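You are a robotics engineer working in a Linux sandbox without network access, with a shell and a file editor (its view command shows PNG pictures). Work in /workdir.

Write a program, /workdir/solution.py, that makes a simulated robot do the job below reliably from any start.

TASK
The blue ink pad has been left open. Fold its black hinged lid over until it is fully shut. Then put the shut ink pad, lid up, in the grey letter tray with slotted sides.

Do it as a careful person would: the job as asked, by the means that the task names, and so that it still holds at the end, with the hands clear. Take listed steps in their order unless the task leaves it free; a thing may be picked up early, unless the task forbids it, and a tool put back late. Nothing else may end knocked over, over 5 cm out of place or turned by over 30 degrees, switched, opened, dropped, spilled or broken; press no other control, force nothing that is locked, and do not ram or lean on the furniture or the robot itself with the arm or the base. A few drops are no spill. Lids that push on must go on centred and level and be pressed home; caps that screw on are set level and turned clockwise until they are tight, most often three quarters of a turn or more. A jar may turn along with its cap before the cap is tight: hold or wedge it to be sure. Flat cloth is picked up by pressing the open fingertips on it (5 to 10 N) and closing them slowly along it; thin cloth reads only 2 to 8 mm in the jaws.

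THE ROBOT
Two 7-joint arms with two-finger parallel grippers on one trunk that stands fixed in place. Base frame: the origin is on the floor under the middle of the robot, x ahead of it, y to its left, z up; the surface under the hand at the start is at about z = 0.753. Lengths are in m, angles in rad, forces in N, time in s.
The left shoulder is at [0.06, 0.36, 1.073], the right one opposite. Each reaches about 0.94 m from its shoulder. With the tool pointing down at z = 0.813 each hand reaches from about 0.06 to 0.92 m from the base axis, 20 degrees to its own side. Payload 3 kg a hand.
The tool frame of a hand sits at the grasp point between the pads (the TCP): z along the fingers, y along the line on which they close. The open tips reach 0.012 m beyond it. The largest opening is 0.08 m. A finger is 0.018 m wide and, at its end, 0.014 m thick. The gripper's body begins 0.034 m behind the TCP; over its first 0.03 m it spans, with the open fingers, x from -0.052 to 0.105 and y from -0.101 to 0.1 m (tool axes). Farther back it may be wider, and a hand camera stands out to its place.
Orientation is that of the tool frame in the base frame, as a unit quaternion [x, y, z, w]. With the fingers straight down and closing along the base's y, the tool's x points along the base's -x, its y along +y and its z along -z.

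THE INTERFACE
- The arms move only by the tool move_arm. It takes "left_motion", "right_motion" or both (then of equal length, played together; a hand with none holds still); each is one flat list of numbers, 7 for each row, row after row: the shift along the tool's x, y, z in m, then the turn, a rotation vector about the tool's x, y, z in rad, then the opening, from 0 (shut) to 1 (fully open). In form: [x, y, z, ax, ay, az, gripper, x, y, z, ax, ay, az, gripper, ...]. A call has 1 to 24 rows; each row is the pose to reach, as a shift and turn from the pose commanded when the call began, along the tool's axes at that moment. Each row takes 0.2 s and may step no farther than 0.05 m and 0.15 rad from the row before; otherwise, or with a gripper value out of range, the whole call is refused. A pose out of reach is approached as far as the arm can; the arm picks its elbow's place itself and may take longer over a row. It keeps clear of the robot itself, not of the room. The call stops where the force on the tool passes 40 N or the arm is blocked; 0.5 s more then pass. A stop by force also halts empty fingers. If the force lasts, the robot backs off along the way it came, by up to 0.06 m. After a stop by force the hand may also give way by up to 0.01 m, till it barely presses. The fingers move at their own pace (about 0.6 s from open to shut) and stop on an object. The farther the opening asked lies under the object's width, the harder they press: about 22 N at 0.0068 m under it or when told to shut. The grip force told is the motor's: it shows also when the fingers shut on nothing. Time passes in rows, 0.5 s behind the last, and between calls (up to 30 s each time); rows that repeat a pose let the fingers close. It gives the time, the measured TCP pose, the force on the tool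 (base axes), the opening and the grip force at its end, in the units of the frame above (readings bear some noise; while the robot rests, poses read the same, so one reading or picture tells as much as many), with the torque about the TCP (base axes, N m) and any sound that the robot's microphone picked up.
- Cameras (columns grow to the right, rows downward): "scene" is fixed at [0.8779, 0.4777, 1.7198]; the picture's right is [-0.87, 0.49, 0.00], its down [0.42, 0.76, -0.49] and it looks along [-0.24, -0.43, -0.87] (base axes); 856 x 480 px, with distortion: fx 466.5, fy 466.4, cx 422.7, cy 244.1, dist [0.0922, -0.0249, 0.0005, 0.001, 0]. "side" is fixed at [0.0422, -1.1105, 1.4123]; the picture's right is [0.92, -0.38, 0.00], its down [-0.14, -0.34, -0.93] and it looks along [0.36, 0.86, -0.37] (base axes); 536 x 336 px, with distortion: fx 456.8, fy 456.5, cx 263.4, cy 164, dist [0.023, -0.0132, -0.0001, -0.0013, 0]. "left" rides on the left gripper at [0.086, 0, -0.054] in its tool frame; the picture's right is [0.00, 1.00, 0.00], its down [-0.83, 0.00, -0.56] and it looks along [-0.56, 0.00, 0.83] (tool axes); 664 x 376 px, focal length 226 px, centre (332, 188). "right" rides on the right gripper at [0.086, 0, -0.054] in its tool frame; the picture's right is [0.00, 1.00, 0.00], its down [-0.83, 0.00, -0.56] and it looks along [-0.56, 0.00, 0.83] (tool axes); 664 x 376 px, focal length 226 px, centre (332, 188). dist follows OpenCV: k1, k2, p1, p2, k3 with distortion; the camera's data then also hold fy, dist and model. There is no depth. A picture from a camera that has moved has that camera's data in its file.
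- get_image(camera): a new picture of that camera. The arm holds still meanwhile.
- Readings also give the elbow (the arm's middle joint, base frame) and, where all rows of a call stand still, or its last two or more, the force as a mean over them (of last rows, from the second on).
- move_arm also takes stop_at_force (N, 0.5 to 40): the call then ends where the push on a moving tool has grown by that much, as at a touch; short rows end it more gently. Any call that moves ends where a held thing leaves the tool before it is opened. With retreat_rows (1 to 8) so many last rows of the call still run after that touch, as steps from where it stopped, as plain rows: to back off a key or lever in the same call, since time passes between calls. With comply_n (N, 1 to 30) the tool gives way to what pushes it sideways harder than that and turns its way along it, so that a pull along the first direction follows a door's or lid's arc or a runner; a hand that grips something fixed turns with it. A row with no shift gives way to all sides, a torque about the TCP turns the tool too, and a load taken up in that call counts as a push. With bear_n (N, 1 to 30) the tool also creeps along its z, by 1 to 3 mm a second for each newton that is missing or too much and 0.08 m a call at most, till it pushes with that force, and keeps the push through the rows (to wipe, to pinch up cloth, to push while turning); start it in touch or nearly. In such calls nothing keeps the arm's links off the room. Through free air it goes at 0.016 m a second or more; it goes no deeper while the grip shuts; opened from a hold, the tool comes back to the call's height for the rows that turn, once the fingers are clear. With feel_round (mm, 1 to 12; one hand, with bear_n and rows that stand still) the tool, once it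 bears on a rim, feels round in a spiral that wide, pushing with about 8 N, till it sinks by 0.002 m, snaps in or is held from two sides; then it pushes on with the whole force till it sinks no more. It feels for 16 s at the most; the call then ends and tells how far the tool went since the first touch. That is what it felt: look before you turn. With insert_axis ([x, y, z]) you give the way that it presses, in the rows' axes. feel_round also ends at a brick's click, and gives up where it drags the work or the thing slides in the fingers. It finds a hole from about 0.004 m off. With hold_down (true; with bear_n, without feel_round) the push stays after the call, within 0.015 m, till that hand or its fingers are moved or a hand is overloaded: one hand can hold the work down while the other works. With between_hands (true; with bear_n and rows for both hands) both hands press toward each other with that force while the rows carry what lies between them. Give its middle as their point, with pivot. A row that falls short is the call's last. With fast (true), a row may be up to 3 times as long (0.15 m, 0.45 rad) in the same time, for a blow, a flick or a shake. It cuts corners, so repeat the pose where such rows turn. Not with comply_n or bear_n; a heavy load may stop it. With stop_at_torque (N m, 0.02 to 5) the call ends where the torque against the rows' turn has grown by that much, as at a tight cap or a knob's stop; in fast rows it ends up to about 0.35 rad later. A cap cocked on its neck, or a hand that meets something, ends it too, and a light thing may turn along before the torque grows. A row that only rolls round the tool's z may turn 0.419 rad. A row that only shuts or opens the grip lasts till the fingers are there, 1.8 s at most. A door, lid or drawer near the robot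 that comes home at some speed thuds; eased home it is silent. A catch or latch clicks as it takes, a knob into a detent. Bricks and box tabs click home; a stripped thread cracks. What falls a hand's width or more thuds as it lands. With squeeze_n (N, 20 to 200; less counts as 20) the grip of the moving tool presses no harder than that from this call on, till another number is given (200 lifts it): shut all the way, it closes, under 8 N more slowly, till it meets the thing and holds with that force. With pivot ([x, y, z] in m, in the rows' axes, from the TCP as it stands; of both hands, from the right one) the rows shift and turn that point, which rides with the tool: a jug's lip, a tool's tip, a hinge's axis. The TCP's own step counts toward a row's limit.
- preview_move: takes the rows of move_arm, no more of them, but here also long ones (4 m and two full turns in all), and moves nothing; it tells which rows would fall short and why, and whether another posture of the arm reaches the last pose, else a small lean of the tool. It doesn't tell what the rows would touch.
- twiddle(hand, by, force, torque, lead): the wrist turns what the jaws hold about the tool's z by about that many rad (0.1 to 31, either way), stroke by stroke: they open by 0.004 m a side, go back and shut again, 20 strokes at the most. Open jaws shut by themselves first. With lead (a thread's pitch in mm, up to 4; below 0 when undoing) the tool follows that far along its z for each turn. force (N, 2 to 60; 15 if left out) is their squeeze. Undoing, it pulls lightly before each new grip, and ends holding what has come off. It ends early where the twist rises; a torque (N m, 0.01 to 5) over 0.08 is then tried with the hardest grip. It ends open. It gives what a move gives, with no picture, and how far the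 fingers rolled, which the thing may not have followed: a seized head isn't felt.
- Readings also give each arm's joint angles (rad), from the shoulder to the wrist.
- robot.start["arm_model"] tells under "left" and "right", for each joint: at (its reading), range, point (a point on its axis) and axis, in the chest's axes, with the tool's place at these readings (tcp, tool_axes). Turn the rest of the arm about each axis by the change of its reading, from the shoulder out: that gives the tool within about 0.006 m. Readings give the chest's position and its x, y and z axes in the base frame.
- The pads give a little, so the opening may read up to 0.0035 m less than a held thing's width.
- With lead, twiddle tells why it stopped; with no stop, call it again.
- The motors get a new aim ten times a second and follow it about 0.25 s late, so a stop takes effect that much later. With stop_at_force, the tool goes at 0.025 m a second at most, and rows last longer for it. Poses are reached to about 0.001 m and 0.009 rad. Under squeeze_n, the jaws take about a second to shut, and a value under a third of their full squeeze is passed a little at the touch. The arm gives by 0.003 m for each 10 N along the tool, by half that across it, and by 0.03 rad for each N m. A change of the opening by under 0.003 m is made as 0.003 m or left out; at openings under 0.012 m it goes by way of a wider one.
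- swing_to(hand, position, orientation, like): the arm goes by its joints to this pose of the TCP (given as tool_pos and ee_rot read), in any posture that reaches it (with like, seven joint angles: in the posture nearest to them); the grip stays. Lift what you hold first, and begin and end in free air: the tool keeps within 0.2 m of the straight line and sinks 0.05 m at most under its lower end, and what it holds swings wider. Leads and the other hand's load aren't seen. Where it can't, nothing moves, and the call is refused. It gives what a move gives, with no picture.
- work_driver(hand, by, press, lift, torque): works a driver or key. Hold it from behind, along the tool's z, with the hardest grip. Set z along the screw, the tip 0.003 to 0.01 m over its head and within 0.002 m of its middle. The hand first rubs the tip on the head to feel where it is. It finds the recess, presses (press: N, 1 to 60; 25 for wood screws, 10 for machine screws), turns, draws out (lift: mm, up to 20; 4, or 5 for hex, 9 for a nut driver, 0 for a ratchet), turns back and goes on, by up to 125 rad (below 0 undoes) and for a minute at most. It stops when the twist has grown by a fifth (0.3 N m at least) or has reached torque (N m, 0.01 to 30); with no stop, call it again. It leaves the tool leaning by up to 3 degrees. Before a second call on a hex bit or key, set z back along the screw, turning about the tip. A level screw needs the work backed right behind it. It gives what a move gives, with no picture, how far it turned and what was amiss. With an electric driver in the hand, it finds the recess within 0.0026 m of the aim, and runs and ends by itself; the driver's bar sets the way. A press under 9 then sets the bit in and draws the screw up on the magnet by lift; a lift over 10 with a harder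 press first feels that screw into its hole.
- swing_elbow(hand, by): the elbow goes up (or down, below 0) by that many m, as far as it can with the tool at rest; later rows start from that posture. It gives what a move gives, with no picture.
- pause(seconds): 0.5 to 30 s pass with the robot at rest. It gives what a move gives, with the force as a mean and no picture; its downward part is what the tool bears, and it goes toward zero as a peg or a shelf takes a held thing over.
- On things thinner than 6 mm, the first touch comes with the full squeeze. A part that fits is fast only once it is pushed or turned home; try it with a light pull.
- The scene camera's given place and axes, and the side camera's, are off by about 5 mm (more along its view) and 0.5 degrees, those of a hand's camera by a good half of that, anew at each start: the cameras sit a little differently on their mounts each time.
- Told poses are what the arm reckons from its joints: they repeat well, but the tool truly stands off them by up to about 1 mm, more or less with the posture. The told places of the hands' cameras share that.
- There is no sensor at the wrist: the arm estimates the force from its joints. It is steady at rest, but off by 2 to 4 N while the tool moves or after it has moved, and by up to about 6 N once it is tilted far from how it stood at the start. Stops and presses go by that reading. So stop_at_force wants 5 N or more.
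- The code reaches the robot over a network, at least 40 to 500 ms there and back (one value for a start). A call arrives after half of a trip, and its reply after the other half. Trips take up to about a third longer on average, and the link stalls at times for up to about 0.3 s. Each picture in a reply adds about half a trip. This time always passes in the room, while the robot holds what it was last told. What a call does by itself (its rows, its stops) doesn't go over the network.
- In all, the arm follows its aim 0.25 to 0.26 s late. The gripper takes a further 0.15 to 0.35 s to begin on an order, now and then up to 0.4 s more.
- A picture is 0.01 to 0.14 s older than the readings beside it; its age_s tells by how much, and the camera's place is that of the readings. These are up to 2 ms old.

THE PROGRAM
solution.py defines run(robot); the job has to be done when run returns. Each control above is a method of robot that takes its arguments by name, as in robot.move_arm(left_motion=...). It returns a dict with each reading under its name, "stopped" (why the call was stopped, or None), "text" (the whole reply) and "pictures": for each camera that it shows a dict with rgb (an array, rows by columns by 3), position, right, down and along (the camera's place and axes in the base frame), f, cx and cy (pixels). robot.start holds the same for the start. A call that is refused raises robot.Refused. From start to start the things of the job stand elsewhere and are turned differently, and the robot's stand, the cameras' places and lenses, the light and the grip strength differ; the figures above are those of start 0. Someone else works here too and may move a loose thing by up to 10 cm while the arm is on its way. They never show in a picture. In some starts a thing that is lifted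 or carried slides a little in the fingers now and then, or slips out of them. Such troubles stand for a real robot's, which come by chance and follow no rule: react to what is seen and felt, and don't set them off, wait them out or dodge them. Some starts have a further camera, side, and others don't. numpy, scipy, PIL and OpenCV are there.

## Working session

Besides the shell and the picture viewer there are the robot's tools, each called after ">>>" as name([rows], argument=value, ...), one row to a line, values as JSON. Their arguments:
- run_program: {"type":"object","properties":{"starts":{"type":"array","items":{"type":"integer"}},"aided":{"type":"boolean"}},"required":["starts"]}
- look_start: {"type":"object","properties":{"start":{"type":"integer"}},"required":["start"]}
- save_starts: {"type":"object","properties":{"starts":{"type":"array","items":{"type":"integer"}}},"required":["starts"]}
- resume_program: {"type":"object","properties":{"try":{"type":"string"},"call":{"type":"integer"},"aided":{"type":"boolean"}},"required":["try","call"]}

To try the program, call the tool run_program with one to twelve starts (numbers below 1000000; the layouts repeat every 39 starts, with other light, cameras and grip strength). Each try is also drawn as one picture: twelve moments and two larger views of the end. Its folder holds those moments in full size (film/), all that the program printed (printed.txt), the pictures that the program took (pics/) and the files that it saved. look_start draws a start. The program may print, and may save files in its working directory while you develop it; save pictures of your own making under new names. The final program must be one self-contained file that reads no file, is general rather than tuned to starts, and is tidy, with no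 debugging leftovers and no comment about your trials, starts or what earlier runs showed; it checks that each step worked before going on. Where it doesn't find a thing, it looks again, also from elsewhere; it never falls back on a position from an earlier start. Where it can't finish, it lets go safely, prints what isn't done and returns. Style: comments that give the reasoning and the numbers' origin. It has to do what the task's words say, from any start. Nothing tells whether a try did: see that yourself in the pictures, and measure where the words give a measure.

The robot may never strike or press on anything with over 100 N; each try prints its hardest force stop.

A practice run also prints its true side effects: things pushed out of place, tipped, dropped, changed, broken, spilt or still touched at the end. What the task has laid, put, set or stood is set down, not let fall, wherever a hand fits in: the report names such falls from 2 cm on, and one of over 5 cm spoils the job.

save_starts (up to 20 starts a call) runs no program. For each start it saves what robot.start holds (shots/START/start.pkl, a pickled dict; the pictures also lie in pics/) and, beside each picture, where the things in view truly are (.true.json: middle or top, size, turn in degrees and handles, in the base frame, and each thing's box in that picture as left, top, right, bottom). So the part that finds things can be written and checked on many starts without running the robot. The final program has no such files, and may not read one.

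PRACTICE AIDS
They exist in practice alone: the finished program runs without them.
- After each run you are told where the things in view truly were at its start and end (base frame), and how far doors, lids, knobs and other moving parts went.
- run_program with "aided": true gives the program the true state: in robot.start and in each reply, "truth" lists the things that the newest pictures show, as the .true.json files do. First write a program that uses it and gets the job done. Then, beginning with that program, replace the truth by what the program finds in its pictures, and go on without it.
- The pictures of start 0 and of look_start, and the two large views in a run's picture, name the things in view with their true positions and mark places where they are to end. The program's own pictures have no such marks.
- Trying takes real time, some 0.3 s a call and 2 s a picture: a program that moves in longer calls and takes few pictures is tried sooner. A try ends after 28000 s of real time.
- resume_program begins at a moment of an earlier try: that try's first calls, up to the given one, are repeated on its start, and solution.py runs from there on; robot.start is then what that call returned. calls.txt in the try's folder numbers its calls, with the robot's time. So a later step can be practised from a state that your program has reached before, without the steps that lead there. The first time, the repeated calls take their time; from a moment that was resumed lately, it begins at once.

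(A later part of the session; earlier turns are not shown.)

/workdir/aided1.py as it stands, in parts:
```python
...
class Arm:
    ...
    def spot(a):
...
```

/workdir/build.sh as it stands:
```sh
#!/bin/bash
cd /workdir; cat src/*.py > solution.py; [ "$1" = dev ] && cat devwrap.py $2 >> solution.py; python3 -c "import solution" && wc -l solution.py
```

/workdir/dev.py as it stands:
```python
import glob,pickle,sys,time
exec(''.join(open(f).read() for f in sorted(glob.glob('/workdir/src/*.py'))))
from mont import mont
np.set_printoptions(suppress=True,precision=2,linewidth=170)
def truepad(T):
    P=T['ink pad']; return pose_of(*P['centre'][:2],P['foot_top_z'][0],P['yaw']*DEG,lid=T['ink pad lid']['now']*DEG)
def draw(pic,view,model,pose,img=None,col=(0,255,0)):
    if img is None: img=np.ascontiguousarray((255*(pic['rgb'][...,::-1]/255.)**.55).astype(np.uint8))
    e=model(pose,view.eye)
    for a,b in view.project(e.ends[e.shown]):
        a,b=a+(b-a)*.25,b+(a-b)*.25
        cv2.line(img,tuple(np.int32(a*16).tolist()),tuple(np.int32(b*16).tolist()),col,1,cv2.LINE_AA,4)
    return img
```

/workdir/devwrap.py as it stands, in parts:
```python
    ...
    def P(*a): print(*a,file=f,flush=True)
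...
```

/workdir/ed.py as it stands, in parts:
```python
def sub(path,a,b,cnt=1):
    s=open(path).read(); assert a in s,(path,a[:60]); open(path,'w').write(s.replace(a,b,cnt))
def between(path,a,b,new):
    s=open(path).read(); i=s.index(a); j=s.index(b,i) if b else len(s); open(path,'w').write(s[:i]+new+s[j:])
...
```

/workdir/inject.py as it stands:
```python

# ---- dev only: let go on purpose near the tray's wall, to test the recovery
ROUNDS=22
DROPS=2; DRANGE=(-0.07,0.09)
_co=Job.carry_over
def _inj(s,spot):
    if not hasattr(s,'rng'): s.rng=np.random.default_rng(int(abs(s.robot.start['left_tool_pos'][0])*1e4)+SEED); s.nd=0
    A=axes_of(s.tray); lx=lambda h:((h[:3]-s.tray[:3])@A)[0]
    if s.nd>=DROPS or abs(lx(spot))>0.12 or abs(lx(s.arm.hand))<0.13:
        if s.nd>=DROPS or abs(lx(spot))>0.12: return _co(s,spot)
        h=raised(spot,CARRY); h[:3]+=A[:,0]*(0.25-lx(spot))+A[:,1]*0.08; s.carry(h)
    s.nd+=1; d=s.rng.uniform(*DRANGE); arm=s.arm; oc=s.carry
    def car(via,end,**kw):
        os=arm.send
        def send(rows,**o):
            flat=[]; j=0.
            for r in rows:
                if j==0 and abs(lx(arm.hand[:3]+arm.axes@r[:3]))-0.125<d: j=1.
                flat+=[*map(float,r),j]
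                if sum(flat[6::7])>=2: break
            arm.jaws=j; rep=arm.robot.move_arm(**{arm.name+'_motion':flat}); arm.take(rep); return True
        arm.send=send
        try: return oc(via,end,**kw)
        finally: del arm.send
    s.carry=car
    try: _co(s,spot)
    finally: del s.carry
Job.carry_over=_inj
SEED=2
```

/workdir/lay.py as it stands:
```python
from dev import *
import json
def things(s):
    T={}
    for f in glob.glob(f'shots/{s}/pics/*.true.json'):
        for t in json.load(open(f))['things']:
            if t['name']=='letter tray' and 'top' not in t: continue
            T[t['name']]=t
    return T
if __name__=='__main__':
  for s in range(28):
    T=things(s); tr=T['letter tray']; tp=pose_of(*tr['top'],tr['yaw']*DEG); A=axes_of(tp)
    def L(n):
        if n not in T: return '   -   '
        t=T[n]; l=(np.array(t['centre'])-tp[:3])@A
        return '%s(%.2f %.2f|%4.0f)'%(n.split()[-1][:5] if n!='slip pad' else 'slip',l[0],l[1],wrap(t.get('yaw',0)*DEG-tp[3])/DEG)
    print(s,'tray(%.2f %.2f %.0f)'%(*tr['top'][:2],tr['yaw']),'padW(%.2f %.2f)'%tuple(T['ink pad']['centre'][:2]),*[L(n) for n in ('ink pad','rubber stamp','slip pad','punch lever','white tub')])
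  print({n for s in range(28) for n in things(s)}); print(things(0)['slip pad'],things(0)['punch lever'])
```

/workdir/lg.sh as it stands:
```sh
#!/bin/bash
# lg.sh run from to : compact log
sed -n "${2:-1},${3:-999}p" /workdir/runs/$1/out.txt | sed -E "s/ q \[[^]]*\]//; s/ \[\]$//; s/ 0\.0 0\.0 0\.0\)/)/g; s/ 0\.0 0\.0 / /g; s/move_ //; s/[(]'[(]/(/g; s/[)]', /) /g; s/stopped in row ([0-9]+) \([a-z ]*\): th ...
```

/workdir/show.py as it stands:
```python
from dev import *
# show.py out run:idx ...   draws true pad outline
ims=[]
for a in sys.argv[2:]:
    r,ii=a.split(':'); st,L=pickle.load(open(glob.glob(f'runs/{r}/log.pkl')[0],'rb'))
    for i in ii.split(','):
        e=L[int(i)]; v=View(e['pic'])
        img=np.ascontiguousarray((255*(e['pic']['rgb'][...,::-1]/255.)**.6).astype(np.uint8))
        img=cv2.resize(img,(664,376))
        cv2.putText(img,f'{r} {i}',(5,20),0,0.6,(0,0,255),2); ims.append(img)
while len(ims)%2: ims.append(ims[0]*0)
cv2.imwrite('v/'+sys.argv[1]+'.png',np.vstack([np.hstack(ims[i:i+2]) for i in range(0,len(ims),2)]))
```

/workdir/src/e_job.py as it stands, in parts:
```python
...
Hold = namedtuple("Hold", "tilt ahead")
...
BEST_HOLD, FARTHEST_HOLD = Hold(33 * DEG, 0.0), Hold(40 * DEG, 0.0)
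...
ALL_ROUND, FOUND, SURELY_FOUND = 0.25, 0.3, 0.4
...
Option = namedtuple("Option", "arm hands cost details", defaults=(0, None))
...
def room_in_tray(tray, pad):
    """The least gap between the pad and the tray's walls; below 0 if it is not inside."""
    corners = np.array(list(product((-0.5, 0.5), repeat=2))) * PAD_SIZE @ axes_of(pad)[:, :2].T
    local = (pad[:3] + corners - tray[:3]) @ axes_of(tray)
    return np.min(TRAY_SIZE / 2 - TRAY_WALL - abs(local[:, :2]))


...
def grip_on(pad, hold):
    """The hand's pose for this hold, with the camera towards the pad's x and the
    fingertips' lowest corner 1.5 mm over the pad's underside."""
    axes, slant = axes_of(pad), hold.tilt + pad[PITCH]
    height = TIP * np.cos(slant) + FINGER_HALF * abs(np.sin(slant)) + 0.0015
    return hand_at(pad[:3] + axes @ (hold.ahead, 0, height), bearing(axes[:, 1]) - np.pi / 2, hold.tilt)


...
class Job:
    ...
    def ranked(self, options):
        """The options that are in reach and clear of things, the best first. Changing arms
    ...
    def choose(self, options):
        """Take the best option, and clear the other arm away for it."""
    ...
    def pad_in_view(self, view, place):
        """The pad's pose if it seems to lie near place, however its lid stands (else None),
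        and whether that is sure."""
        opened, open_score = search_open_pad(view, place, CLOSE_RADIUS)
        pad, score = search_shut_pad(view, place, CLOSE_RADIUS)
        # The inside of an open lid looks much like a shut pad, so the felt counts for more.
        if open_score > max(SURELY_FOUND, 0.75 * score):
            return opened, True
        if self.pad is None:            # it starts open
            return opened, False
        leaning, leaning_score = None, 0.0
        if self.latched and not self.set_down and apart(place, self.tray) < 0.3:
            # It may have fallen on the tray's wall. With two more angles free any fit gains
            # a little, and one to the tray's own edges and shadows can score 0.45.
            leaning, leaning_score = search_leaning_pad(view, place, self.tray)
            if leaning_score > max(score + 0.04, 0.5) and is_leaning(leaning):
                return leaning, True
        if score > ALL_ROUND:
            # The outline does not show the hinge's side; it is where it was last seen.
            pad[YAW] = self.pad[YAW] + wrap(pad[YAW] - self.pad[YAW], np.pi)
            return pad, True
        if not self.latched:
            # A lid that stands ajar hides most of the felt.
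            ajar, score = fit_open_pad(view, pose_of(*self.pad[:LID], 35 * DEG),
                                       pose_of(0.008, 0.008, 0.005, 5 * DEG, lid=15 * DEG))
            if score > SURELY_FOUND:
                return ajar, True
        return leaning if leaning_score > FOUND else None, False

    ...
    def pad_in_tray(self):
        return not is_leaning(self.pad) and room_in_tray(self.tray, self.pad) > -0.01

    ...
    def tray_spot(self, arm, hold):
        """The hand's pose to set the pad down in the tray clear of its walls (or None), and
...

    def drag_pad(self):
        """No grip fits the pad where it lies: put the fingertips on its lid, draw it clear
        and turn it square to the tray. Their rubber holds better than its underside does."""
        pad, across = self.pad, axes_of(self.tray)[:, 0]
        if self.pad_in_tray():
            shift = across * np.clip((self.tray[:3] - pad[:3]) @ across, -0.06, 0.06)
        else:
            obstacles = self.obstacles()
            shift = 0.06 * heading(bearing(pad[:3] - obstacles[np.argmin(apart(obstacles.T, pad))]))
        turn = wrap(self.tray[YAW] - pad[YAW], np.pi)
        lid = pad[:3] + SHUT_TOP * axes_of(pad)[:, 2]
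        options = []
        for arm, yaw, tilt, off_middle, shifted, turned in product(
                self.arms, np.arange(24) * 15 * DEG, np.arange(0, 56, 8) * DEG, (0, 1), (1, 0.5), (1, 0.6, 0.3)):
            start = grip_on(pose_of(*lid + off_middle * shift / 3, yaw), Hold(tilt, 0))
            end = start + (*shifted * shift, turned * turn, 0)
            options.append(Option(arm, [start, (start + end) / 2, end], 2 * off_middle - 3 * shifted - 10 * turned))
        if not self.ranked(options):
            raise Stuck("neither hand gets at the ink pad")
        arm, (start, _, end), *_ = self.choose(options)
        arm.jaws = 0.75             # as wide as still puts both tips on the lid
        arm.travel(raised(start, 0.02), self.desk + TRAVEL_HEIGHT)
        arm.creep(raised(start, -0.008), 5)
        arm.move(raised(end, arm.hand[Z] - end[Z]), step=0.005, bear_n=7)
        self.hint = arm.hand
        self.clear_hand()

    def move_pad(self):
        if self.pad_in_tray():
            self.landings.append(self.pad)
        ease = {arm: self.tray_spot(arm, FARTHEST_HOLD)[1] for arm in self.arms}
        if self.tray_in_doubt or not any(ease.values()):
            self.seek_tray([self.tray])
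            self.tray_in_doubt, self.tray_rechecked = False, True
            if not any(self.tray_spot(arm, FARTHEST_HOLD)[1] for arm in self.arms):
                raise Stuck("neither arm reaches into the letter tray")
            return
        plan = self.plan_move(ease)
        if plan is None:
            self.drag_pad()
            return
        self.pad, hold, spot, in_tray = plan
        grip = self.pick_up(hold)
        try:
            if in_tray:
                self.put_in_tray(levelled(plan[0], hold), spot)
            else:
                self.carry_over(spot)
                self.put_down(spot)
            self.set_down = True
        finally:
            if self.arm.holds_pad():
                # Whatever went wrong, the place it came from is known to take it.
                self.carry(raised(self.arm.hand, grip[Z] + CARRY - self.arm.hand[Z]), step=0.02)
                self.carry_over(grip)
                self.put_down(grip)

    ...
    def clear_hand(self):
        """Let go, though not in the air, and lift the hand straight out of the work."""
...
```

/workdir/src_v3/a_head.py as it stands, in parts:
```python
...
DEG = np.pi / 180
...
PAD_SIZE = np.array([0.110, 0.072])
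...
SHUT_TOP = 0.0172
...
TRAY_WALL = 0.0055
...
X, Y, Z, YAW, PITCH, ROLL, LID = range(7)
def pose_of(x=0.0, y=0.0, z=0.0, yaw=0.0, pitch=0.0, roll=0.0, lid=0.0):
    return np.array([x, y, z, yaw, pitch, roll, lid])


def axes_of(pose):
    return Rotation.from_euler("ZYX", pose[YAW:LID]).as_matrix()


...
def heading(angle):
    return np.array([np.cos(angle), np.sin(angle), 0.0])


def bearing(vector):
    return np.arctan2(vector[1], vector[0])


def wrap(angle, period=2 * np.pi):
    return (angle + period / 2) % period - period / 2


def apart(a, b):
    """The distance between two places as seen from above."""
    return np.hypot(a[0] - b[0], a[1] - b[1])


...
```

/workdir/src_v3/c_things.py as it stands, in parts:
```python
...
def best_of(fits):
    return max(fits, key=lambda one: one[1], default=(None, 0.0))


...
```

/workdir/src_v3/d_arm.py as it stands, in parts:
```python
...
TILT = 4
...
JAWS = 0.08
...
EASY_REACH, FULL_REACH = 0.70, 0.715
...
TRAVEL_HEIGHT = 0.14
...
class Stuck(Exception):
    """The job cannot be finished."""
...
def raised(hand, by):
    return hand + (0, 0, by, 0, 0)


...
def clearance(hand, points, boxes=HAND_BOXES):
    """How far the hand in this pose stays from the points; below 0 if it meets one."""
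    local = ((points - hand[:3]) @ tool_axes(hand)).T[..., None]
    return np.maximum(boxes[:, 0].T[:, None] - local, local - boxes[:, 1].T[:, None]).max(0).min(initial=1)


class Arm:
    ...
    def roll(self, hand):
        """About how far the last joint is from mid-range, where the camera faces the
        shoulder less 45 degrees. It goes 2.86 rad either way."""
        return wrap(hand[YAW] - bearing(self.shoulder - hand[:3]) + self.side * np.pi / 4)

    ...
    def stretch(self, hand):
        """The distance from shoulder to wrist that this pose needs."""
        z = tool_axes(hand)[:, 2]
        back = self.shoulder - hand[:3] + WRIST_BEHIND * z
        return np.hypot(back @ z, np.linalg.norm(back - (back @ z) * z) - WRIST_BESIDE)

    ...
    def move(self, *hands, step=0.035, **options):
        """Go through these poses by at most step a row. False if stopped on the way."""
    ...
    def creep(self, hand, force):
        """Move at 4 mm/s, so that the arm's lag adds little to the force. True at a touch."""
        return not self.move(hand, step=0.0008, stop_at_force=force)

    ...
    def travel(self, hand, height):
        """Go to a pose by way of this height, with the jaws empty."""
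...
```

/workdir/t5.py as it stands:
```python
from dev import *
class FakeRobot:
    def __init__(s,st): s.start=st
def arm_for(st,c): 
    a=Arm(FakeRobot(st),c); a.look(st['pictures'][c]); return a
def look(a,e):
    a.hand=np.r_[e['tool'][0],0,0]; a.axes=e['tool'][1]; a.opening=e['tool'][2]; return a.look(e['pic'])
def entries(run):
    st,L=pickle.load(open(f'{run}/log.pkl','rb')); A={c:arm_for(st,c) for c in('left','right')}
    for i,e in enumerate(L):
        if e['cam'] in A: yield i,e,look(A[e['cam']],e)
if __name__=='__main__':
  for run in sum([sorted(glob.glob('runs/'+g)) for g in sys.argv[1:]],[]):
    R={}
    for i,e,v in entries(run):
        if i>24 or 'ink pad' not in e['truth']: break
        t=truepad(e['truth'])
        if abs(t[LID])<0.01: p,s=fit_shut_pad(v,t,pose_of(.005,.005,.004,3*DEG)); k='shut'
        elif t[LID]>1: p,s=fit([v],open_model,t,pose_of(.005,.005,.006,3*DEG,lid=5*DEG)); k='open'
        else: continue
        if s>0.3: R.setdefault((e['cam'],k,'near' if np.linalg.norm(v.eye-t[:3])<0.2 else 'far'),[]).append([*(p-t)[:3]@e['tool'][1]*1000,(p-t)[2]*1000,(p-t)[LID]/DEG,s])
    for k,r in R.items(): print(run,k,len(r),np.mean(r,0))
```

View /workdir/v/a.png

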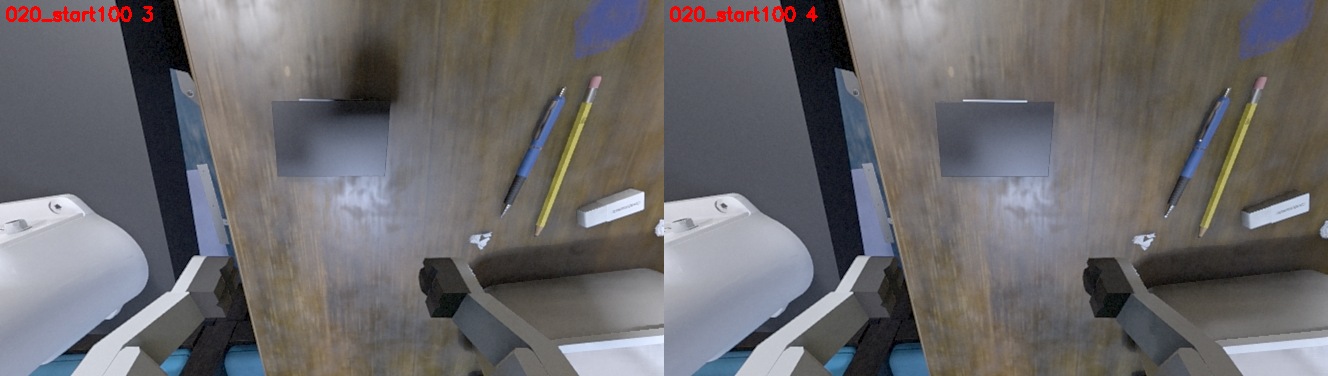

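```bash
cd /workdir && cat ed.py && python3 - <<'E'
from ed import *
sub(J,'''        # The inside of an open lid looks much like a shut pad, so the felt counts for more.
        if open_score > max(SURELY_FOUND, 0.75 * score):''','''        # The inside of an open lid looks much like a shut pad, so the felt counts for more,
        # unless the lid has latched: then a blue patch is more likely something else.
        if open_score > max(SURELY_FOUND, (1.25 if self.latched else 0.75) * score):''')
E
cat t25.py; ls shots | tr '\n' ' '
```

```text
def sub(path,a,b,cnt=1):
    s=open(path).read(); assert a in s,(path,a[:60]); open(path,'w').write(s.replace(a,b,cnt))
def between(path,a,b,new):
    s=open(path).read(); i=s.index(a); j=s.index(b,i) if b else len(s); open(path,'w').write(s[:i]+new+s[j:])
A,B,C,D,J=['/workdir/src/'+n+'.py' for n in('a_head','b_view','c_things','d_arm','e_job')]
from t5 import *
from lay import things
from multiprocessing import Pool
def one(s):
    S=pickle.load(open(f'shots/{s}/start.pkl','rb')); T=things(s); tr=T['letter tray']; t=pose_of(*tr['top'],tr['yaw']*DEG)-pose_of(z=.004)
    j=Job(FakeRobot(S)); pc=np.array(T['ink pad']['centre'])
    d=[apart(p,pc) for p in j.pad_places()]; k=next((i for i,x in enumerate(d) if x<.06),-1)
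    if len(sys.argv)>2: return f'{s}:#{k} {1000*d[k]:.0f}'
    F=search_tray(j.first_views,np.r_[WORK_MIDDLE,t[2]-0.002],WORK_RADIUS); p,c=best_of(F[1:]); q,_=best_of(F)
    e=lambda p:'-' if p is None else '%.0f/%.0f'%(1000*apart(p,t),wrap(p[3]-t[3])/DEG)
    return f'{s}: pad#{k} {1000*d[k]:.0f} tray {e(p)} {c:.2f}'+(' seek '+e(q) if c<.4 else '')
if __name__=='__main__':
    cv2.setNumThreads(1)
    with Pool(2) as P: print(' | '.join(P.map(one,eval(sys.argv[1]),1)))
0 1 10 100 101 102 103 104 105 11 117 118 12 120 123 125 13 130 132 133 136 14 140 142 144 15 16 17 18 19 2 20 21 22 23 24 25 26 27 3 4 5 6 7 78 79 8 80 81 82 83 84 85 86 87 88 89 9 90 91 92 93 94 95 96 97 98 99 
```

```bash
cd /workdir && cat t28.py; grep -h search_stamp runs/020_start133/out.txt runs/017_start58/out.txt; python3 - <<'E'
from lay import things
for s in (133,19):
    T=things(s); print(s,[ (k,v.get('centre') or v.get('top'),v.get('yaw')) for k,v in T.items() if 'stamp' in k or k in('ink pad','letter tray')])
E
./build.sh dev inject.py
```

```text
from t5 import *
from multiprocessing import Pool
import copy as cp
def cast(pic,k,rng):
    p=dict(pic); x=pic['rgb']*np.exp(k*np.array([-.14,0,.10]))*(0.6 if k else 1)+rng.normal(size=pic['rgb'].shape)*(2 if k else 0)
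    p['rgb']=np.clip(x,0,255).astype(np.uint8); return p
def job(a):
    run,k=a; rng=np.random.default_rng(0)
    st,L=pickle.load(open(f'runs/{run}/log.pkl','rb')); st=dict(st); st['pictures']={c:cast(p,k,rng) for c,p in st['pictures'].items()}
    j=Job(FakeRobot(st)); A={a.name:a for a in j.arms}; T=L[0]['truth']; o=f'{run[4:]} {k:+d}: '
    tt=pose_of(*T['letter tray']['top'],T['letter tray']['yaw']*DEG); t=truepad(T); e=lambda r,t:'%.2f'%r[1]+('' if r[0] is not None and apart(r[0],t)<.015 else 'X')
    d=[apart(p,t) for p in j.pad_places()]; o+='pad#%d'%next((i for i,x in enumerate(d) if x<.12),-1)
    o+=' tray '+e(best_of(search_tray(j.first_views,np.r_[WORK_MIDDLE,t[2]],WORK_RADIUS)[1:]),tt)
    for i,en in enumerate(L[:5]+L[-2:]):
        if en['cam'] not in A: continue
        en=dict(en,pic=cast(en['pic'],k,rng)); v=look(A[en['cam']],en); t=truepad(en['truth']); by=en['by']
        if i==0: o+=' notray '+e(best_of(search_tray([v],t[:3],.25)),tt)+' stamp '+e(search_stamp([*j.first_views,v],np.r_[(t+tt)[:2]/2,t[2]],.25),T['rubber stamp']['centre'])
        if 'find_pad' in by: o+=' o'+e(search_open_pad(v,t[:3],.16),t) if t[LID]>.1 else ' s'+e(search_shut_pad(v,t[:3],.16),t)
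        elif 'confirm_pad' in by: o+=' co'+e(fit_open_pad(v,t,pose_of(.004,.004,.004,.05,lid=.06)),t) if t[LID]>.1 else ' cs'+e(fit_shut_pad(v,t,pose_of(.005,.005,.004,.05)),t)
        elif 'seek_tray' in by and i==1: o+=' seek'+e(best_of(search_tray([v],tt[:3],.25)),tt)
    return o
if __name__=='__main__':
    cv2.setNumThreads(1)
    with Pool(2) as P: print('\n'.join(P.map(job,[('020_start86',0),('020_start133',0)]+[(r,k) for r in('017_start64','017_start58','017_start55','017_start40','013_start2','013_start7','013_start12') for k in(-1,1)],1)))
   * search_stamp find_stamp [('(0.8366 -0.2770 0.7439 -7.7 0.0 0.0 0.0)', 0.45)]
   * search_stamp find_stamp [('(0.5846 0.1504 0.7450 122.1 0.0 0.0 0.0)', 0.44)]
133 [('ink pad', [0.414, -0.34, 0.754], -170.0), ('letter tray', [0.901, -0.068, 0.751], 176.0), ('rubber stamp', [0.581, -0.046, 0.786], -107.0)]
19 [('ink pad', [0.459, -0.07, 0.753], -156.0), ('letter tray', [0.922, 0.129, 0.75], 178.0), ('rubber stamp', [0.602, 0.142, 0.785], -105.0)]
1475 solution.py
```

>>> run_program(starts=[100], aided=true)

```text
start 100: the program ran to its end; ended at 84 s after 31 calls; force stops 0; side effects: ink pad was dropped, not set down; picture: runs/021_start100/film.png
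truly, at the start (base frame, m): ink pad lid middle [0.364, -0.115, 0.792], turned to 125.2 degrees (shut 0.0, open 178.0); ink pad middle [0.367, -0.178, 0.762], turned 3.0 degrees; letter tray top [0.851, 0.217, 0.759], turned -170.0 degrees; rubber stamp middle [0.535, 0.165, 0.794], turned -93.0 degrees; loose job slip middle [0.566, 0.037, 0.756], its own corners [[0.524, 0.087, 0.755], [0.533, -0.018, 0.755], [0.607, -0.012, 0.755], [0.598, 0.093, 0.756]], 100% lying open; slip pad middle [0.667, 0.079, 0.759], turned -78.0 degrees; loose order slip middle [0.647, 0.284, 0.756], its own corners [[0.604, 0.331, 0.755], [0.618, 0.227, 0.755], [0.691, 0.236, 0.755], [0.677, 0.341, 0.755]], 100% lying open; white tub middle [0.693, -0.406, 0.805], turned -169.0 degrees; paper scrap middle [0.555, -0.296, 0.758], turned -173.0 degrees; pen middle [0.578, -0.193, 0.76], turned -98.0 degrees; eraser middle [0.689, -0.245, 0.761], turned -153.0 degrees; pencil middle [0.618, -0.198, 0.759], turned -89.0 degrees; letter tray middle [0.851, 0.217, 0.788], turned -170.0 degrees; paper scrap middle [0.773, -0.27, 0.757], turned -133.0 degrees; hand brush middle [0.745, -0.539, 0.773], turned -173.0 degrees; punch lever middle [0.877, -0.037, 0.81], turned to -0.0 degrees (shut 0.0, open 17.0)
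truly, at the end (base frame, m): ink pad lid middle [0.832, 0.101, 0.776], turned to -0.0 degrees (shut 0.0, open 178.0); ink pad middle [0.832, 0.101, 0.766], turned 15.0 degrees; letter tray top [0.851, 0.217, 0.759], turned -170.0 degrees; slip pad middle [0.667, 0.079, 0.759], turned -78.0 degrees; letter tray middle [0.851, 0.217, 0.788], turned -170.0 degrees; loose order slip middle [0.647, 0.284, 0.756], its own corners [[0.604, 0.331, 0.755], [0.618, 0.227, 0.755], [0.691, 0.236, 0.755], [0.677, 0.341, 0.755]], 100% lying open; punch lever middle [0.877, -0.037, 0.81], turned to -0.0 degrees (shut 0.0, open 17.0); rubber stamp middle [0.535, 0.165, 0.794], turned -93.0 degrees; loose job slip middle [0.566, 0.037, 0.756], its own corners [[0.524, 0.087, 0.755], [0.533, -0.018, 0.755], [0.607, -0.012, 0.755], [0.598, 0.093, 0.756]], 100% lying open; hole punch middle [0.878, -0.037, 0.775], turned -81.0 degrees; glue stick middle [0.992, -0.124, 0.804], turned -173.0 degrees; marker pen middle [0.845, -0.202, 0.764], turned -158.0 degrees; pencil middle [0.618, -0.198, 0.759], turned -89.0 degrees; pen middle [0.578, -0.193, 0.76], turned -98.0 degrees; eraser middle [0.689, -0.245, 0.761], turned -153.0 degrees; pen pot middle [0.967, -0.212, 0.804], turned -173.0 degrees
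truly, parts that move: ink pad lid turns from 0 (shut) to 178 (open) degrees: 125.2 at the start, -0 to 125.2 on the way, -0 at the end; punch lever turns from 0 (shut) to 17 (open) degrees: -0 at the start, -0 to -0 on the way, -0 at the end; punch pins slides from 0 (shut) to 9 (open) mm: -0 at the start, -0 to -0 on the way, -0 at the end
Looking again: the ink pad slipped out of the fingers.
Looking again: the ink pad is not where it was.
Not done: the ink pad is not set down in the tray; neither hand gets at the ink pad.
```

```bash
cd /workdir && ./lg.sh 021_start100 22 80; python3 -W ignore show.py a 021_start100:5,6,7 020_start133:0
```

```text
   * search_shut_pad pad_in_view [(0.3678 -0.1829 0.7572 2.2) 0.55)]
>> plan_move
<< plan left tilt 33 ahead 0.00 (0.8513 0.2145 0.7760 9.1 33.0) True
>> pick_up
14 48.7 l [0.3667, -0.1828, 0.8912] F [-0.1, -1.6, -1.9] 0.0799
15 50.4 l [0.368, -0.183, 0.7999] F [0.1, -1.2, -0.8] 0.0799
16 PIC 4 left TRUE [0.367, -0.183] z0.755 y3.0 t0 lid-0.0
   * fit_shut_pad confirm_pad [(0.3669 -0.1829 0.7557 2.1) 0.61)]
17 52.0 l [0.3671, -0.1827, 0.7942] F [1.9, -0.2, -2.5] 0.0799
18 56.5 l [0.3662, -0.1825, 0.7719] F [0.3, -1.1, -2.4] 0.0799
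19 58.4 l [0.3662, -0.1826, 0.772] F [-0.6, 0.0, 0.4] 0.0718
20 60.1 l [0.3673, -0.1831, 0.8667] F [1.0, -2.1, -3.0] 0.0718
>> put_in_tray
21 65.1 l [0.7657, 0.1418, 0.8722] F [0.5, 1.1, -2.2] 0.0799
!! put_in_tray Setback('the ink pad slipped out of the fingers')
22 67.0 l [0.7657, 0.1417, 0.8927] F [1.2, -0.6, -3.3] 0.0799
23 68.4 l [0.6767, 0.1292, 0.9048] F [2.5, 0.6, -2.6] 0.0799
24 PIC 5 left TRUE [0.784, 0.142] z0.759 y10.0 t35 lid-0.0
   * search_open_pad pad_in_view [('None', 0.0)]
   * search_shut_pad pad_in_view [(0.8195 0.0296 0.7371 8.8) 0.43)]
   * search_leaning_pad pad_in_view [(0.7807 0.1411 0.7885 -170.1 -34.9 -0.9 0.0) 0.72)]
   * fit_tray confirm_tray [(0.8527 0.2173 0.7560 189.1) 0.28)]
   * search_tray confirm_tray [(0.8584 0.1787 0.7534 8.4) 0.25)]
>> plan_move
<< plan left tilt 0 ahead -0.01 (0.8533 0.2149 0.7760 9.1 34.9) True
>> pick_up
25 74.2 l [0.7818, 0.1412, 0.8935] F [0.4, -1.0, -1.3] 0.0799
26 75.5 l [0.7829, 0.1408, 0.8391] F [-0.3, -0.6, -0.3] 0.0799
27 PIC 6 left TRUE [0.832, 0.101] z0.759 y15.0 t0 lid-0.0
   * fit_shut_pad confirm_pad [(0.7813 0.1430 0.7800 13.7 36.5 -1.4 0.0) 0.0)]
!! pick_up Setback('the ink pad is not where it was')
28 77.1 l [0.7824, 0.1405, 0.8929] F [-0.7, 1.3, -1.7] 0.0799
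29 78.5 l [0.7424, 0.1346, 0.9259] F [-1.0, -1.8, -1.9] 0.0799
30 PIC 7 left TRUE [0.832, 0.101] z0.759 y15.0 t0 lid-0.0
   * search_open_pad pad_in_view [('None', 0.0)]
   * search_shut_pad pad_in_view [(0.8300 0.0994 0.7596 14.7) 0.52)]
   * search_leaning_pad pad_in_view [(0.8281 0.1015 0.7668 -168.8 -11.0 2.4 0.0) 0.47)]
   * fit_tray confirm_tray [(0.8496 0.2154 0.7531 189.4) 0.43)]
   * search_tray confirm_tray [(0.8496 0.2154 0.7529 189.5) 0.43)]
>> plan_move
>> drag_pad
!! drag_pad Stuck('neither hand gets at the ink pad')
31 83.6 l [0.7427, 0.1346, 0.9256] F [-0.1, -1.0, -2.2] 0.0799
END TRUE [0.832, 0.101] z0.759 y15.0 t0 lid-0.0
```

View /workdir/v/a.png

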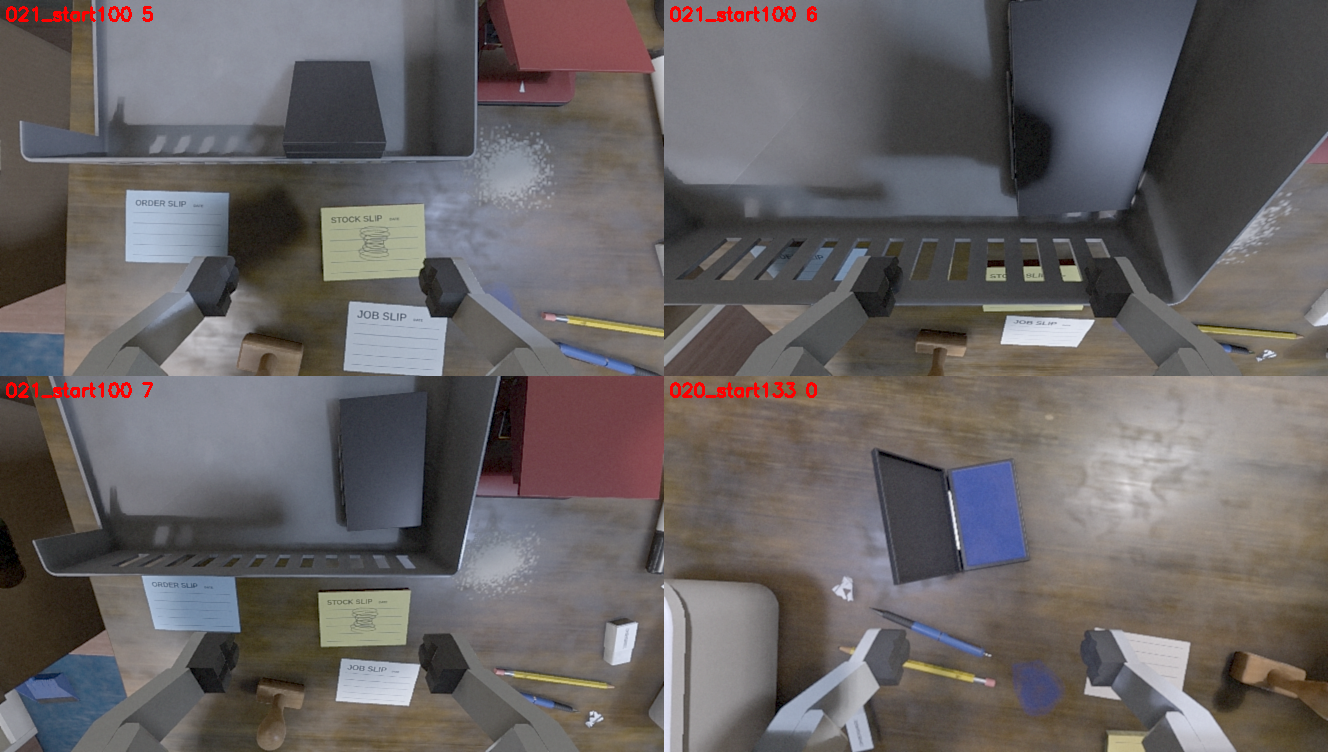

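```bash
cd /workdir && cat t21.py; cat t5.py; cat lay.py
```

```text
from t5 import *
from lay import things
from multiprocessing import Pool
from collections import Counter
class Out(Exception): pass
def one(s):
    S=pickle.load(open(f'shots/{s}/start.pkl','rb')); tr=things(s)['letter tray']
    j=Job(FakeRobot(S)); j.tray=pose_of(*tr['top'][:2],tr['top'][2]-.004,tr['yaw']*DEG); j.desk=j.tray[Z]
    j.make_room=lambda p:None; j.desk_spot=lambda *a:np.zeros(5)
    A=axes_of(j.tray); sg=-np.sign(j.tray[:3]@A[:,0]); rng=np.random.default_rng(s); out=[]
    def trav(h,z): raise Out
    for a in j.arms: a.travel=trav
    spot=best_of(j.tray_spot(a,BEST_HOLD) for a in j.arms)[0]; way=heading(bearing(np.array(things(s)['ink pad']['centre'])-spot[:3]))
    while len(out)<6:
        inside=True
        x=rng.uniform(0,.1) if inside else rng.uniform(.16,.22)
        pad=pose_of(*j.tray[:3]+A@(sg*x,rng.uniform(-.08,.08),.004*inside),j.tray[YAW]+rng.normal()*.6)
        pad=pose_of(*spot[:2]+way[:2]*max(0,rng.uniform(-.04,.09))+rng.normal(size=2)*.015,j.tray[Z]+.004,j.tray[YAW]+rng.normal()*.35); x=sg*(pad[:3]-j.tray[:3])@A[:,0]
        K=(pad[:3]+np.array(list(product((-0.5, 0.5), repeat=2)))*PAD_SIZE@axes_of(pad)[:,:2].T-j.tray[:3])@A
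        if (room_in_tray(j.tray,pad)<0) if inside else (sg*K[:,0]).min()<.128: continue
        j.pad=pad; j.landings=[pad]*inside; j.tried=[]; t0=time.process_time()
        ease={a:j.tray_spot(a,FARTHEST_HOLD)[1] for a in j.arms}
        p=j.plan_move(ease)
        if p: r='tray' if p[3] else 'desk'
        else:
            try: j.drag_pad()
            except Out: r='drag'
            except Stuck: r='STUCK'
        out.append((inside,r,s,round(x,3),round(wrap(pad[YAW]-j.tray[YAW],np.pi)/DEG),round(time.process_time()-t0)))
    return out
if __name__=='__main__':
    cv2.setNumThreads(1)
    with Pool(2) as P: R=sum(P.map(one,eval(sys.argv[1]),1),[])
    print(Counter(r[:2] for r in R)); print([r for r in R if r[1]=='STUCK']); print('time',max(r[-1] for r in R))
from dev import *
class FakeRobot:
    def __init__(s,st): s.start=st
def arm_for(st,c): 
    a=Arm(FakeRobot(st),c); a.look(st['pictures'][c]); return a
def look(a,e):
    a.hand=np.r_[e['tool'][0],0,0]; a.axes=e['tool'][1]; a.opening=e['tool'][2]; return a.look(e['pic'])
def entries(run):
    st,L=pickle.load(open(f'{run}/log.pkl','rb')); A={c:arm_for(st,c) for c in('left','right')}
    for i,e in enumerate(L):
        if e['cam'] in A: yield i,e,look(A[e['cam']],e)
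if __name__=='__main__':
  for run in sum([sorted(glob.glob('runs/'+g)) for g in sys.argv[1:]],[]):
    R={}
    for i,e,v in entries(run):
        if i>24 or 'ink pad' not in e['truth']: break
        t=truepad(e['truth'])
        if abs(t[LID])<0.01: p,s=fit_shut_pad(v,t,pose_of(.005,.005,.004,3*DEG)); k='shut'
        elif t[LID]>1: p,s=fit([v],open_model,t,pose_of(.005,.005,.006,3*DEG,lid=5*DEG)); k='open'
        else: continue
        if s>0.3: R.setdefault((e['cam'],k,'near' if np.linalg.norm(v.eye-t[:3])<0.2 else 'far'),[]).append([*(p-t)[:3]@e['tool'][1]*1000,(p-t)[2]*1000,(p-t)[LID]/DEG,s])
    for k,r in R.items(): print(run,k,len(r),np.mean(r,0))
from dev import *
import json
def things(s):
    T={}
    for f in glob.glob(f'shots/{s}/pics/*.true.json'):
        for t in json.load(open(f))['things']:
            if t['name']=='letter tray' and 'top' not in t: continue
            T[t['name']]=t
    return T
if __name__=='__main__':
  for s in range(28):
    T=things(s); tr=T['letter tray']; tp=pose_of(*tr['top'],tr['yaw']*DEG); A=axes_of(tp)
    def L(n):
        if n not in T: return '   -   '
        t=T[n]; l=(np.array(t['centre'])-tp[:3])@A
        return '%s(%.2f %.2f|%4.0f)'%(n.split()[-1][:5] if n!='slip pad' else 'slip',l[0],l[1],wrap(t.get('yaw',0)*DEG-tp[3])/DEG)
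    print(s,'tray(%.2f %.2f %.0f)'%(*tr['top'][:2],tr['yaw']),'padW(%.2f %.2f)'%tuple(T['ink pad']['centre'][:2]),*[L(n) for n in ('ink pad','rubber stamp','slip pad','punch lever','white tub')])
  print({n for s in range(28) for n in things(s)}); print(things(0)['slip pad'],things(0)['punch lever'])
```

```bash
cd /workdir && cat > t30.py <<'E'
from t5 import *
from lay import things
from multiprocessing import Pool
from collections import Counter
class Out(Exception): pass
def one(s):
    S=pickle.load(open(f'shots/{s}/start.pkl','rb')); tr=things(s)['letter tray']
    j=Job(FakeRobot(S)); j.tray=pose_of(*tr['top'][:2],tr['top'][2]-.004,tr['yaw']*DEG); j.desk=j.tray[Z]
    j.make_room=lambda p:None; j.desk_spot=lambda *a:np.zeros(5)
    A=axes_of(j.tray); sg=-np.sign(j.tray[:3]@A[:,0]); rng=np.random.default_rng(s); out=[]
    def trav(h,z): raise Out
    def pk(h): raise Out('grip')
    j.pick_up=pk
    for a in j.arms: a.travel=trav
    oc=j.choose; last=[]
    def ch(o): r=oc(o); last.append(r); return r
    j.choose=ch
    while len(out)<2:
        pad=pose_of(*j.tray[:3]+A@(sg*rng.uniform(-.04,.08),rng.uniform(-.13,.13),.004),j.tray[YAW]+rng.normal()*.35)
        if s==100 and not out: pad=pose_of(.83,.1,.759,15*DEG)
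        if room_in_tray(j.tray,pad)<0: continue
        l=(pad[:3]-j.tray[:3])@A; j.landings=[]; j.tried=[]; t0=time.process_time(); y0=pad[YAW]
        for k in range(4):
            j.pad=pad; r='loop'
            try: j.move_pad()
            except Out as e:
                if e.args: r='grip%d'%k; break
                a,b=last[-1].hands[0],last[-1].hands[-1]; d=b[YAW]-a[YAW]
                pad=pose_of(*b[:3]+axes_of(pose_of(yaw=d))@(pad[:3]-a[:3]),pad[YAW]+d)
            except Stuck: r='STUCK%d'%k; break
        out.append((r,s,round(sg*l[0],3),round(l[1],3),round(wrap(y0-j.tray[YAW],np.pi)/DEG),round(time.process_time()-t0)))
    return out
if __name__=='__main__':
    cv2.setNumThreads(1)
    with Pool(2) as P: R=sum(P.map(one,eval(sys.argv[1]),1),[])
    print(Counter(r[0] for r in R)); print([tuple(x if isinstance(x,str) else float(x) for x in r) for r in R if r[0][0]!='g']); print('time',max(r[-1] for r in R))
E
./build.sh; time python3 -W ignore t30.py "[100]+list(range(0,28))"
```

```text
1396 solution.py
Counter({'grip0': 31, 'STUCK0': 18, 'grip1': 5, 'loop': 4})
[('STUCK0', 100.0, 0.041, 0.112, 5.0, 1.0), ('STUCK0', 100.0, 0.055, 0.107, 15.0, 1.0), ('STUCK0', 0.0, -0.038, 0.081, 7.0, 1.0), ('STUCK0', 1.0, 0.021, 0.117, 7.0, 1.0), ('STUCK0', 3.0, -0.03, -0.068, 8.0, 1.0), ('loop', 3.0, 0.03, -0.106, -4.0, 3.0), ('STUCK0', 5.0, 0.057, 0.08, -5.0, 1.0), ('loop', 5.0, -0.006, -0.116, 2.0, 5.0), ('STUCK0', 6.0, 0.005, 0.127, -3.0, 1.0), ('STUCK0', 7.0, 0.035, 0.103, -5.0, 1.0), ('STUCK0', 8.0, 0.055, 0.096, -4.0, 1.0), ('STUCK0', 10.0, 0.043, 0.089, 10.0, 1.0), ('STUCK0', 12.0, -0.01, 0.116, 15.0, 1.0), ('loop', 13.0, -0.009, -0.11, 8.0, 5.0), ('STUCK0', 15.0, 0.043, 0.082, -29.0, 1.0), ('STUCK0', 15.0, -0.035, 0.019, -11.0, 1.0), ('STUCK0', 19.0, 0.01, 0.111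, 8.0, 1.0), ('STUCK0', 19.0, -0.033, -0.049, -29.0, 1.0), ('STUCK0', 25.0, -0.013, 0.069, -3.0, 1.0), ('STUCK0', 25.0, 0.002, 0.074, 5.0, 1.0), ('STUCK0', 26.0, 0.046, 0.081, -9.0, 1.0), ('loop', 27.0, -0.001, 0.112, -3.0, 4.0)]
time 5
real	0m35.183s
user	1m5.026s
sys	0m0.883s
```

```bash
cd /workdir && cp -r src src_v4 && python3 - <<'E'
from ed import *
between(J,'    def drag_pad(self):','    def move_pad(self):','''    def drags(self, shift):
        """Options for drawing the pad along by shift and turning it square to the tray, or
        by part of either, with the opening of the jaws. Tips far apart round the lid's
        middle guide it best; close together near a corner they get into the tightest places."""
        pad, axes = self.pad, axes_of(self.pad)
        turn = wrap(self.tray[YAW] - pad[YAW], np.pi)
        for x, y, yaw in product((-0.04, 0, 0.04), (-0.021, 0, 0.021), np.arange(24) * 15 * DEG):
            room = PAD_SIZE / 2 - np.abs((x, y)) - 0.006
            jaws = min(0.75, *2 * room / JAWS / (abs(heading(yaw + np.pi / 2) @ axes[:, :2]) + 1e-9))
            for arm, tilt, part in product(self.arms, np.arange(0, 56, 8) * DEG, (1, 0.6, 0.3)):
                start = grip_on(pose_of(*pad[:3] + axes @ (x, y, SHUT_TOP), yaw), Hold(tilt, 0))
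                lever = axes @ (x, y, 0)
                swing = axes_of(pose_of(yaw=part * turn)) @ lever - lever
                end = start + (*np.sqrt(part) * shift + swing, part * turn, 0)
                yield Option(arm, [start, (start + end) / 2, end], -6 * part - 8 * jaws, jaws)

    def drag_pad(self, spot):
        """No grip fits the pad where it lies: put the fingertips on its lid and draw it clear,
        towards spot if it is in the tray. Their rubber holds better than its underside does."""
        pad, obstacles = self.pad, self.obstacles()
        if self.pad_in_tray():
            shift = min(apart(spot, pad), 0.06) * heading(bearing(spot[:3] - pad[:3]))
        else:
            shift = 0.06 * heading(bearing(pad[:3] - obstacles[np.argmin(apart(obstacles.T, pad))]))
        options = self.ranked(self.drags(shift))
        if not options:
            raise Stuck("neither hand gets at the ink pad")
        arm, (start, _, end), _, jaws = self.choose(options[:1])
        arm.jaws = jaws
        arm.travel(raised(start, 0.02), self.desk + TRAVEL_HEIGHT)
        arm.creep(raised(start, -0.008), 5)
        arm.move(raised(end, arm.hand[Z] - end[Z]), step=0.005, bear_n=7)
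        self.hint = arm.hand
        self.clear_hand()

''')
sub(J,'''        ease = {arm: self.tray_spot(arm, FARTHEST_HOLD)[1] for arm in self.arms}
''','''        spots = {arm: self.tray_spot(arm, FARTHEST_HOLD) for arm in self.arms}
        ease = {arm: spots[arm][1] for arm in self.arms}
''')
sub(J,'''            self.drag_pad()
''','''            self.drag_pad(best_of(spots.values())[0])
''')
E
./build.sh; time python3 -W ignore t30.py "[100]+list(range(0,28))"
```

```text
1405 solution.py
Counter({'grip0': 31, 'grip1': 13, 'STUCK0': 12, 'grip2': 2})
[('STUCK0', 100.0, 0.041, 0.112, 5.0, 2.0), ('STUCK0', 0.0, -0.038, 0.081, 7.0, 1.0), ('STUCK0', 1.0, 0.021, 0.117, 7.0, 1.0), ('STUCK0', 3.0, -0.03, -0.068, 8.0, 1.0), ('STUCK0', 6.0, 0.005, 0.127, -3.0, 1.0), ('STUCK0', 7.0, 0.035, 0.103, -5.0, 2.0), ('STUCK0', 8.0, 0.055, 0.096, -4.0, 1.0), ('STUCK0', 12.0, -0.01, 0.116, 15.0, 1.0), ('STUCK0', 15.0, 0.043, 0.082, -29.0, 1.0), ('STUCK0', 19.0, 0.01, 0.111, 8.0, 1.0), ('STUCK0', 25.0, -0.013, 0.069, -3.0, 1.0), ('STUCK0', 25.0, 0.002, 0.074, 5.0, 1.0)]
time 5
real	0m39.559s
user	1m15.454s
sys	0m0.865s
```

```bash
cd /workdir && cat > t31.py <<'E'
from t5 import *
from lay import things
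for s,x,y,a in [(100,0.041,0.112,5),(0,-0.038,0.081,7),(1,0.021,0.117,7),(3,-0.03,-0.068,8),(7,0.035,0.103,-5),(8,.055,.096,-4),(15,.043,.082,-29),(25,.002,.074,5)]:
    S=pickle.load(open(f'shots/{s}/start.pkl','rb')); tr=things(s)['letter tray']
    j=Job(FakeRobot(S)); j.tray=pose_of(*tr['top'][:2],tr['top'][2]-.004,tr['yaw']*DEG); j.desk=j.tray[Z]
    A=axes_of(j.tray); sg=-np.sign(j.tray[:3]@A[:,0])
    j.pad=pose_of(*j.tray[:3]+A@(sg*x,y,.004),j.tray[YAW]+a*DEG); ob=j.obstacles()
    R=[(o.arm.stretch(o.hands[0]),clearance(o.hands[0],ob),o.arm.name,o.hands[0][YAW]/DEG,o.hands[0][TILT]/DEG) for o in j.drags(np.zeros(3)) if abs(o.arm.roll(o.hands[0]))<2.5]
    f=lambda r:'%.3f %.3f %s %.0f %.0f'%r
    print(s,j.pad[:2],'clear:',f(min(r for r in R if r[1]>TRAY_WALL)),'| any:',f(min(R)),'| reach:',f(max((r for r in R if r[0]<FULL_REACH),key=lambda r:r[1],default=(0,0,'',0,0))))
E
python3 -W ignore t31.py
```

```text
100 [0.83 0.1 ] clear: 0.724 0.006 left -120 8 | any: 0.593 -0.019 left -15 48 | reach: 0.684 0.004 left 0 0
0 [ 0.93 -0.01] clear: 0.719 0.007 left -15 48 | any: 0.715 -0.018 right 15 48 | reach: 0.000 0.000  0 0
1 [0.99 0.13] clear: 0.769 0.011 left -15 48 | any: 0.736 -0.016 left -15 48 | reach: 0.000 0.000  0 0
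3 [0.97 0.19] clear: 0.703 0.007 left -15 48 | any: 0.703 0.007 left -15 48 | reach: 0.713 0.016 left 0 40
7 [0.84 0.11] clear: 0.738 0.006 left -135 24 | any: 0.604 -0.019 left -15 48 | reach: 0.707 0.004 left -135 8
8 [ 0.86 -0.01] clear: 0.728 0.006 left -15 40 | any: 0.651 -0.019 right 30 48 | reach: 0.708 -0.003 right 30 16
15 [0.96 0.22] clear: 0.752 0.008 left 30 32 | any: 0.687 -0.016 left -15 48 | reach: 0.715 -0.005 left -15 24
25 [ 0.9  -0.01] clear: 0.719 0.007 left -15 24 | any: 0.685 -0.018 right 15 48 | reach: 0.710 0.001 left 0 32
```

```bash
cd /workdir && python3 - <<'E'
from ed import *
between(J,'        for x, y, yaw in product((-0.04, 0, 0.04)','    def drag_pad','''        for x, y, yaw in product((-0.04, 0, 0.04), (-0.021, 0, 0.021), np.arange(24) * 15 * DEG):
            room = PAD_SIZE / 2 - np.abs((x, y)) - 0.006
            jaws = min(0.75, *2 * room / JAWS / (abs(heading(yaw + np.pi / 2) @ axes[:, :2]) + 1e-9))
            # With its tips on the lid an upright hand clears the tray's rim by only 2 mm; it is
            # judged a little higher so as not to be ruled out, and goes down by touch.
            lever = axes @ (x, y, SHUT_TOP + 0.002)
            for arm, tilt, part in product(self.arms, np.arange(0, 56, 8) * DEG, (1, 0.6, 0.3)):
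                start = grip_on(pose_of(*pad[:3] + lever, yaw), Hold(tilt, 0))
                swing = axes_of(pose_of(yaw=part * turn)) @ lever - lever
                end = start + (*np.sqrt(part) * shift + swing, part * turn, 0)
                yield Option(arm, [start, (start + end) / 2, end], -6 * part - 8 * jaws, jaws)

''')
sub(J,'arm.creep(raised(start, -0.008), 5)','arm.creep(raised(start, -0.01), 5)')
E
./build.sh; time python3 -W ignore t30.py "[100]+list(range(0,28))"; ./build.sh dev inject.py
```

```text
1407 solution.py
Counter({'grip0': 31, 'grip1': 16, 'STUCK0': 10, 'grip2': 1})
[('STUCK0', 0.0, -0.038, 0.081, 7.0, 1.0), ('STUCK0', 1.0, 0.021, 0.117, 7.0, 1.0), ('STUCK0', 3.0, -0.03, -0.068, 8.0, 1.0), ('STUCK0', 6.0, 0.005, 0.127, -3.0, 1.0), ('STUCK0', 8.0, 0.055, 0.096, -4.0, 1.0), ('STUCK0', 12.0, -0.01, 0.116, 15.0, 1.0), ('STUCK0', 15.0, 0.043, 0.082, -29.0, 1.0), ('STUCK0', 19.0, 0.01, 0.111, 8.0, 1.0), ('STUCK0', 25.0, -0.013, 0.069, -3.0, 1.0), ('STUCK0', 25.0, 0.002, 0.074, 5.0, 1.0)]
time 3
1486 solution.py
real	0m38.339s
user	1m13.244s
sys	0m0.904s
```

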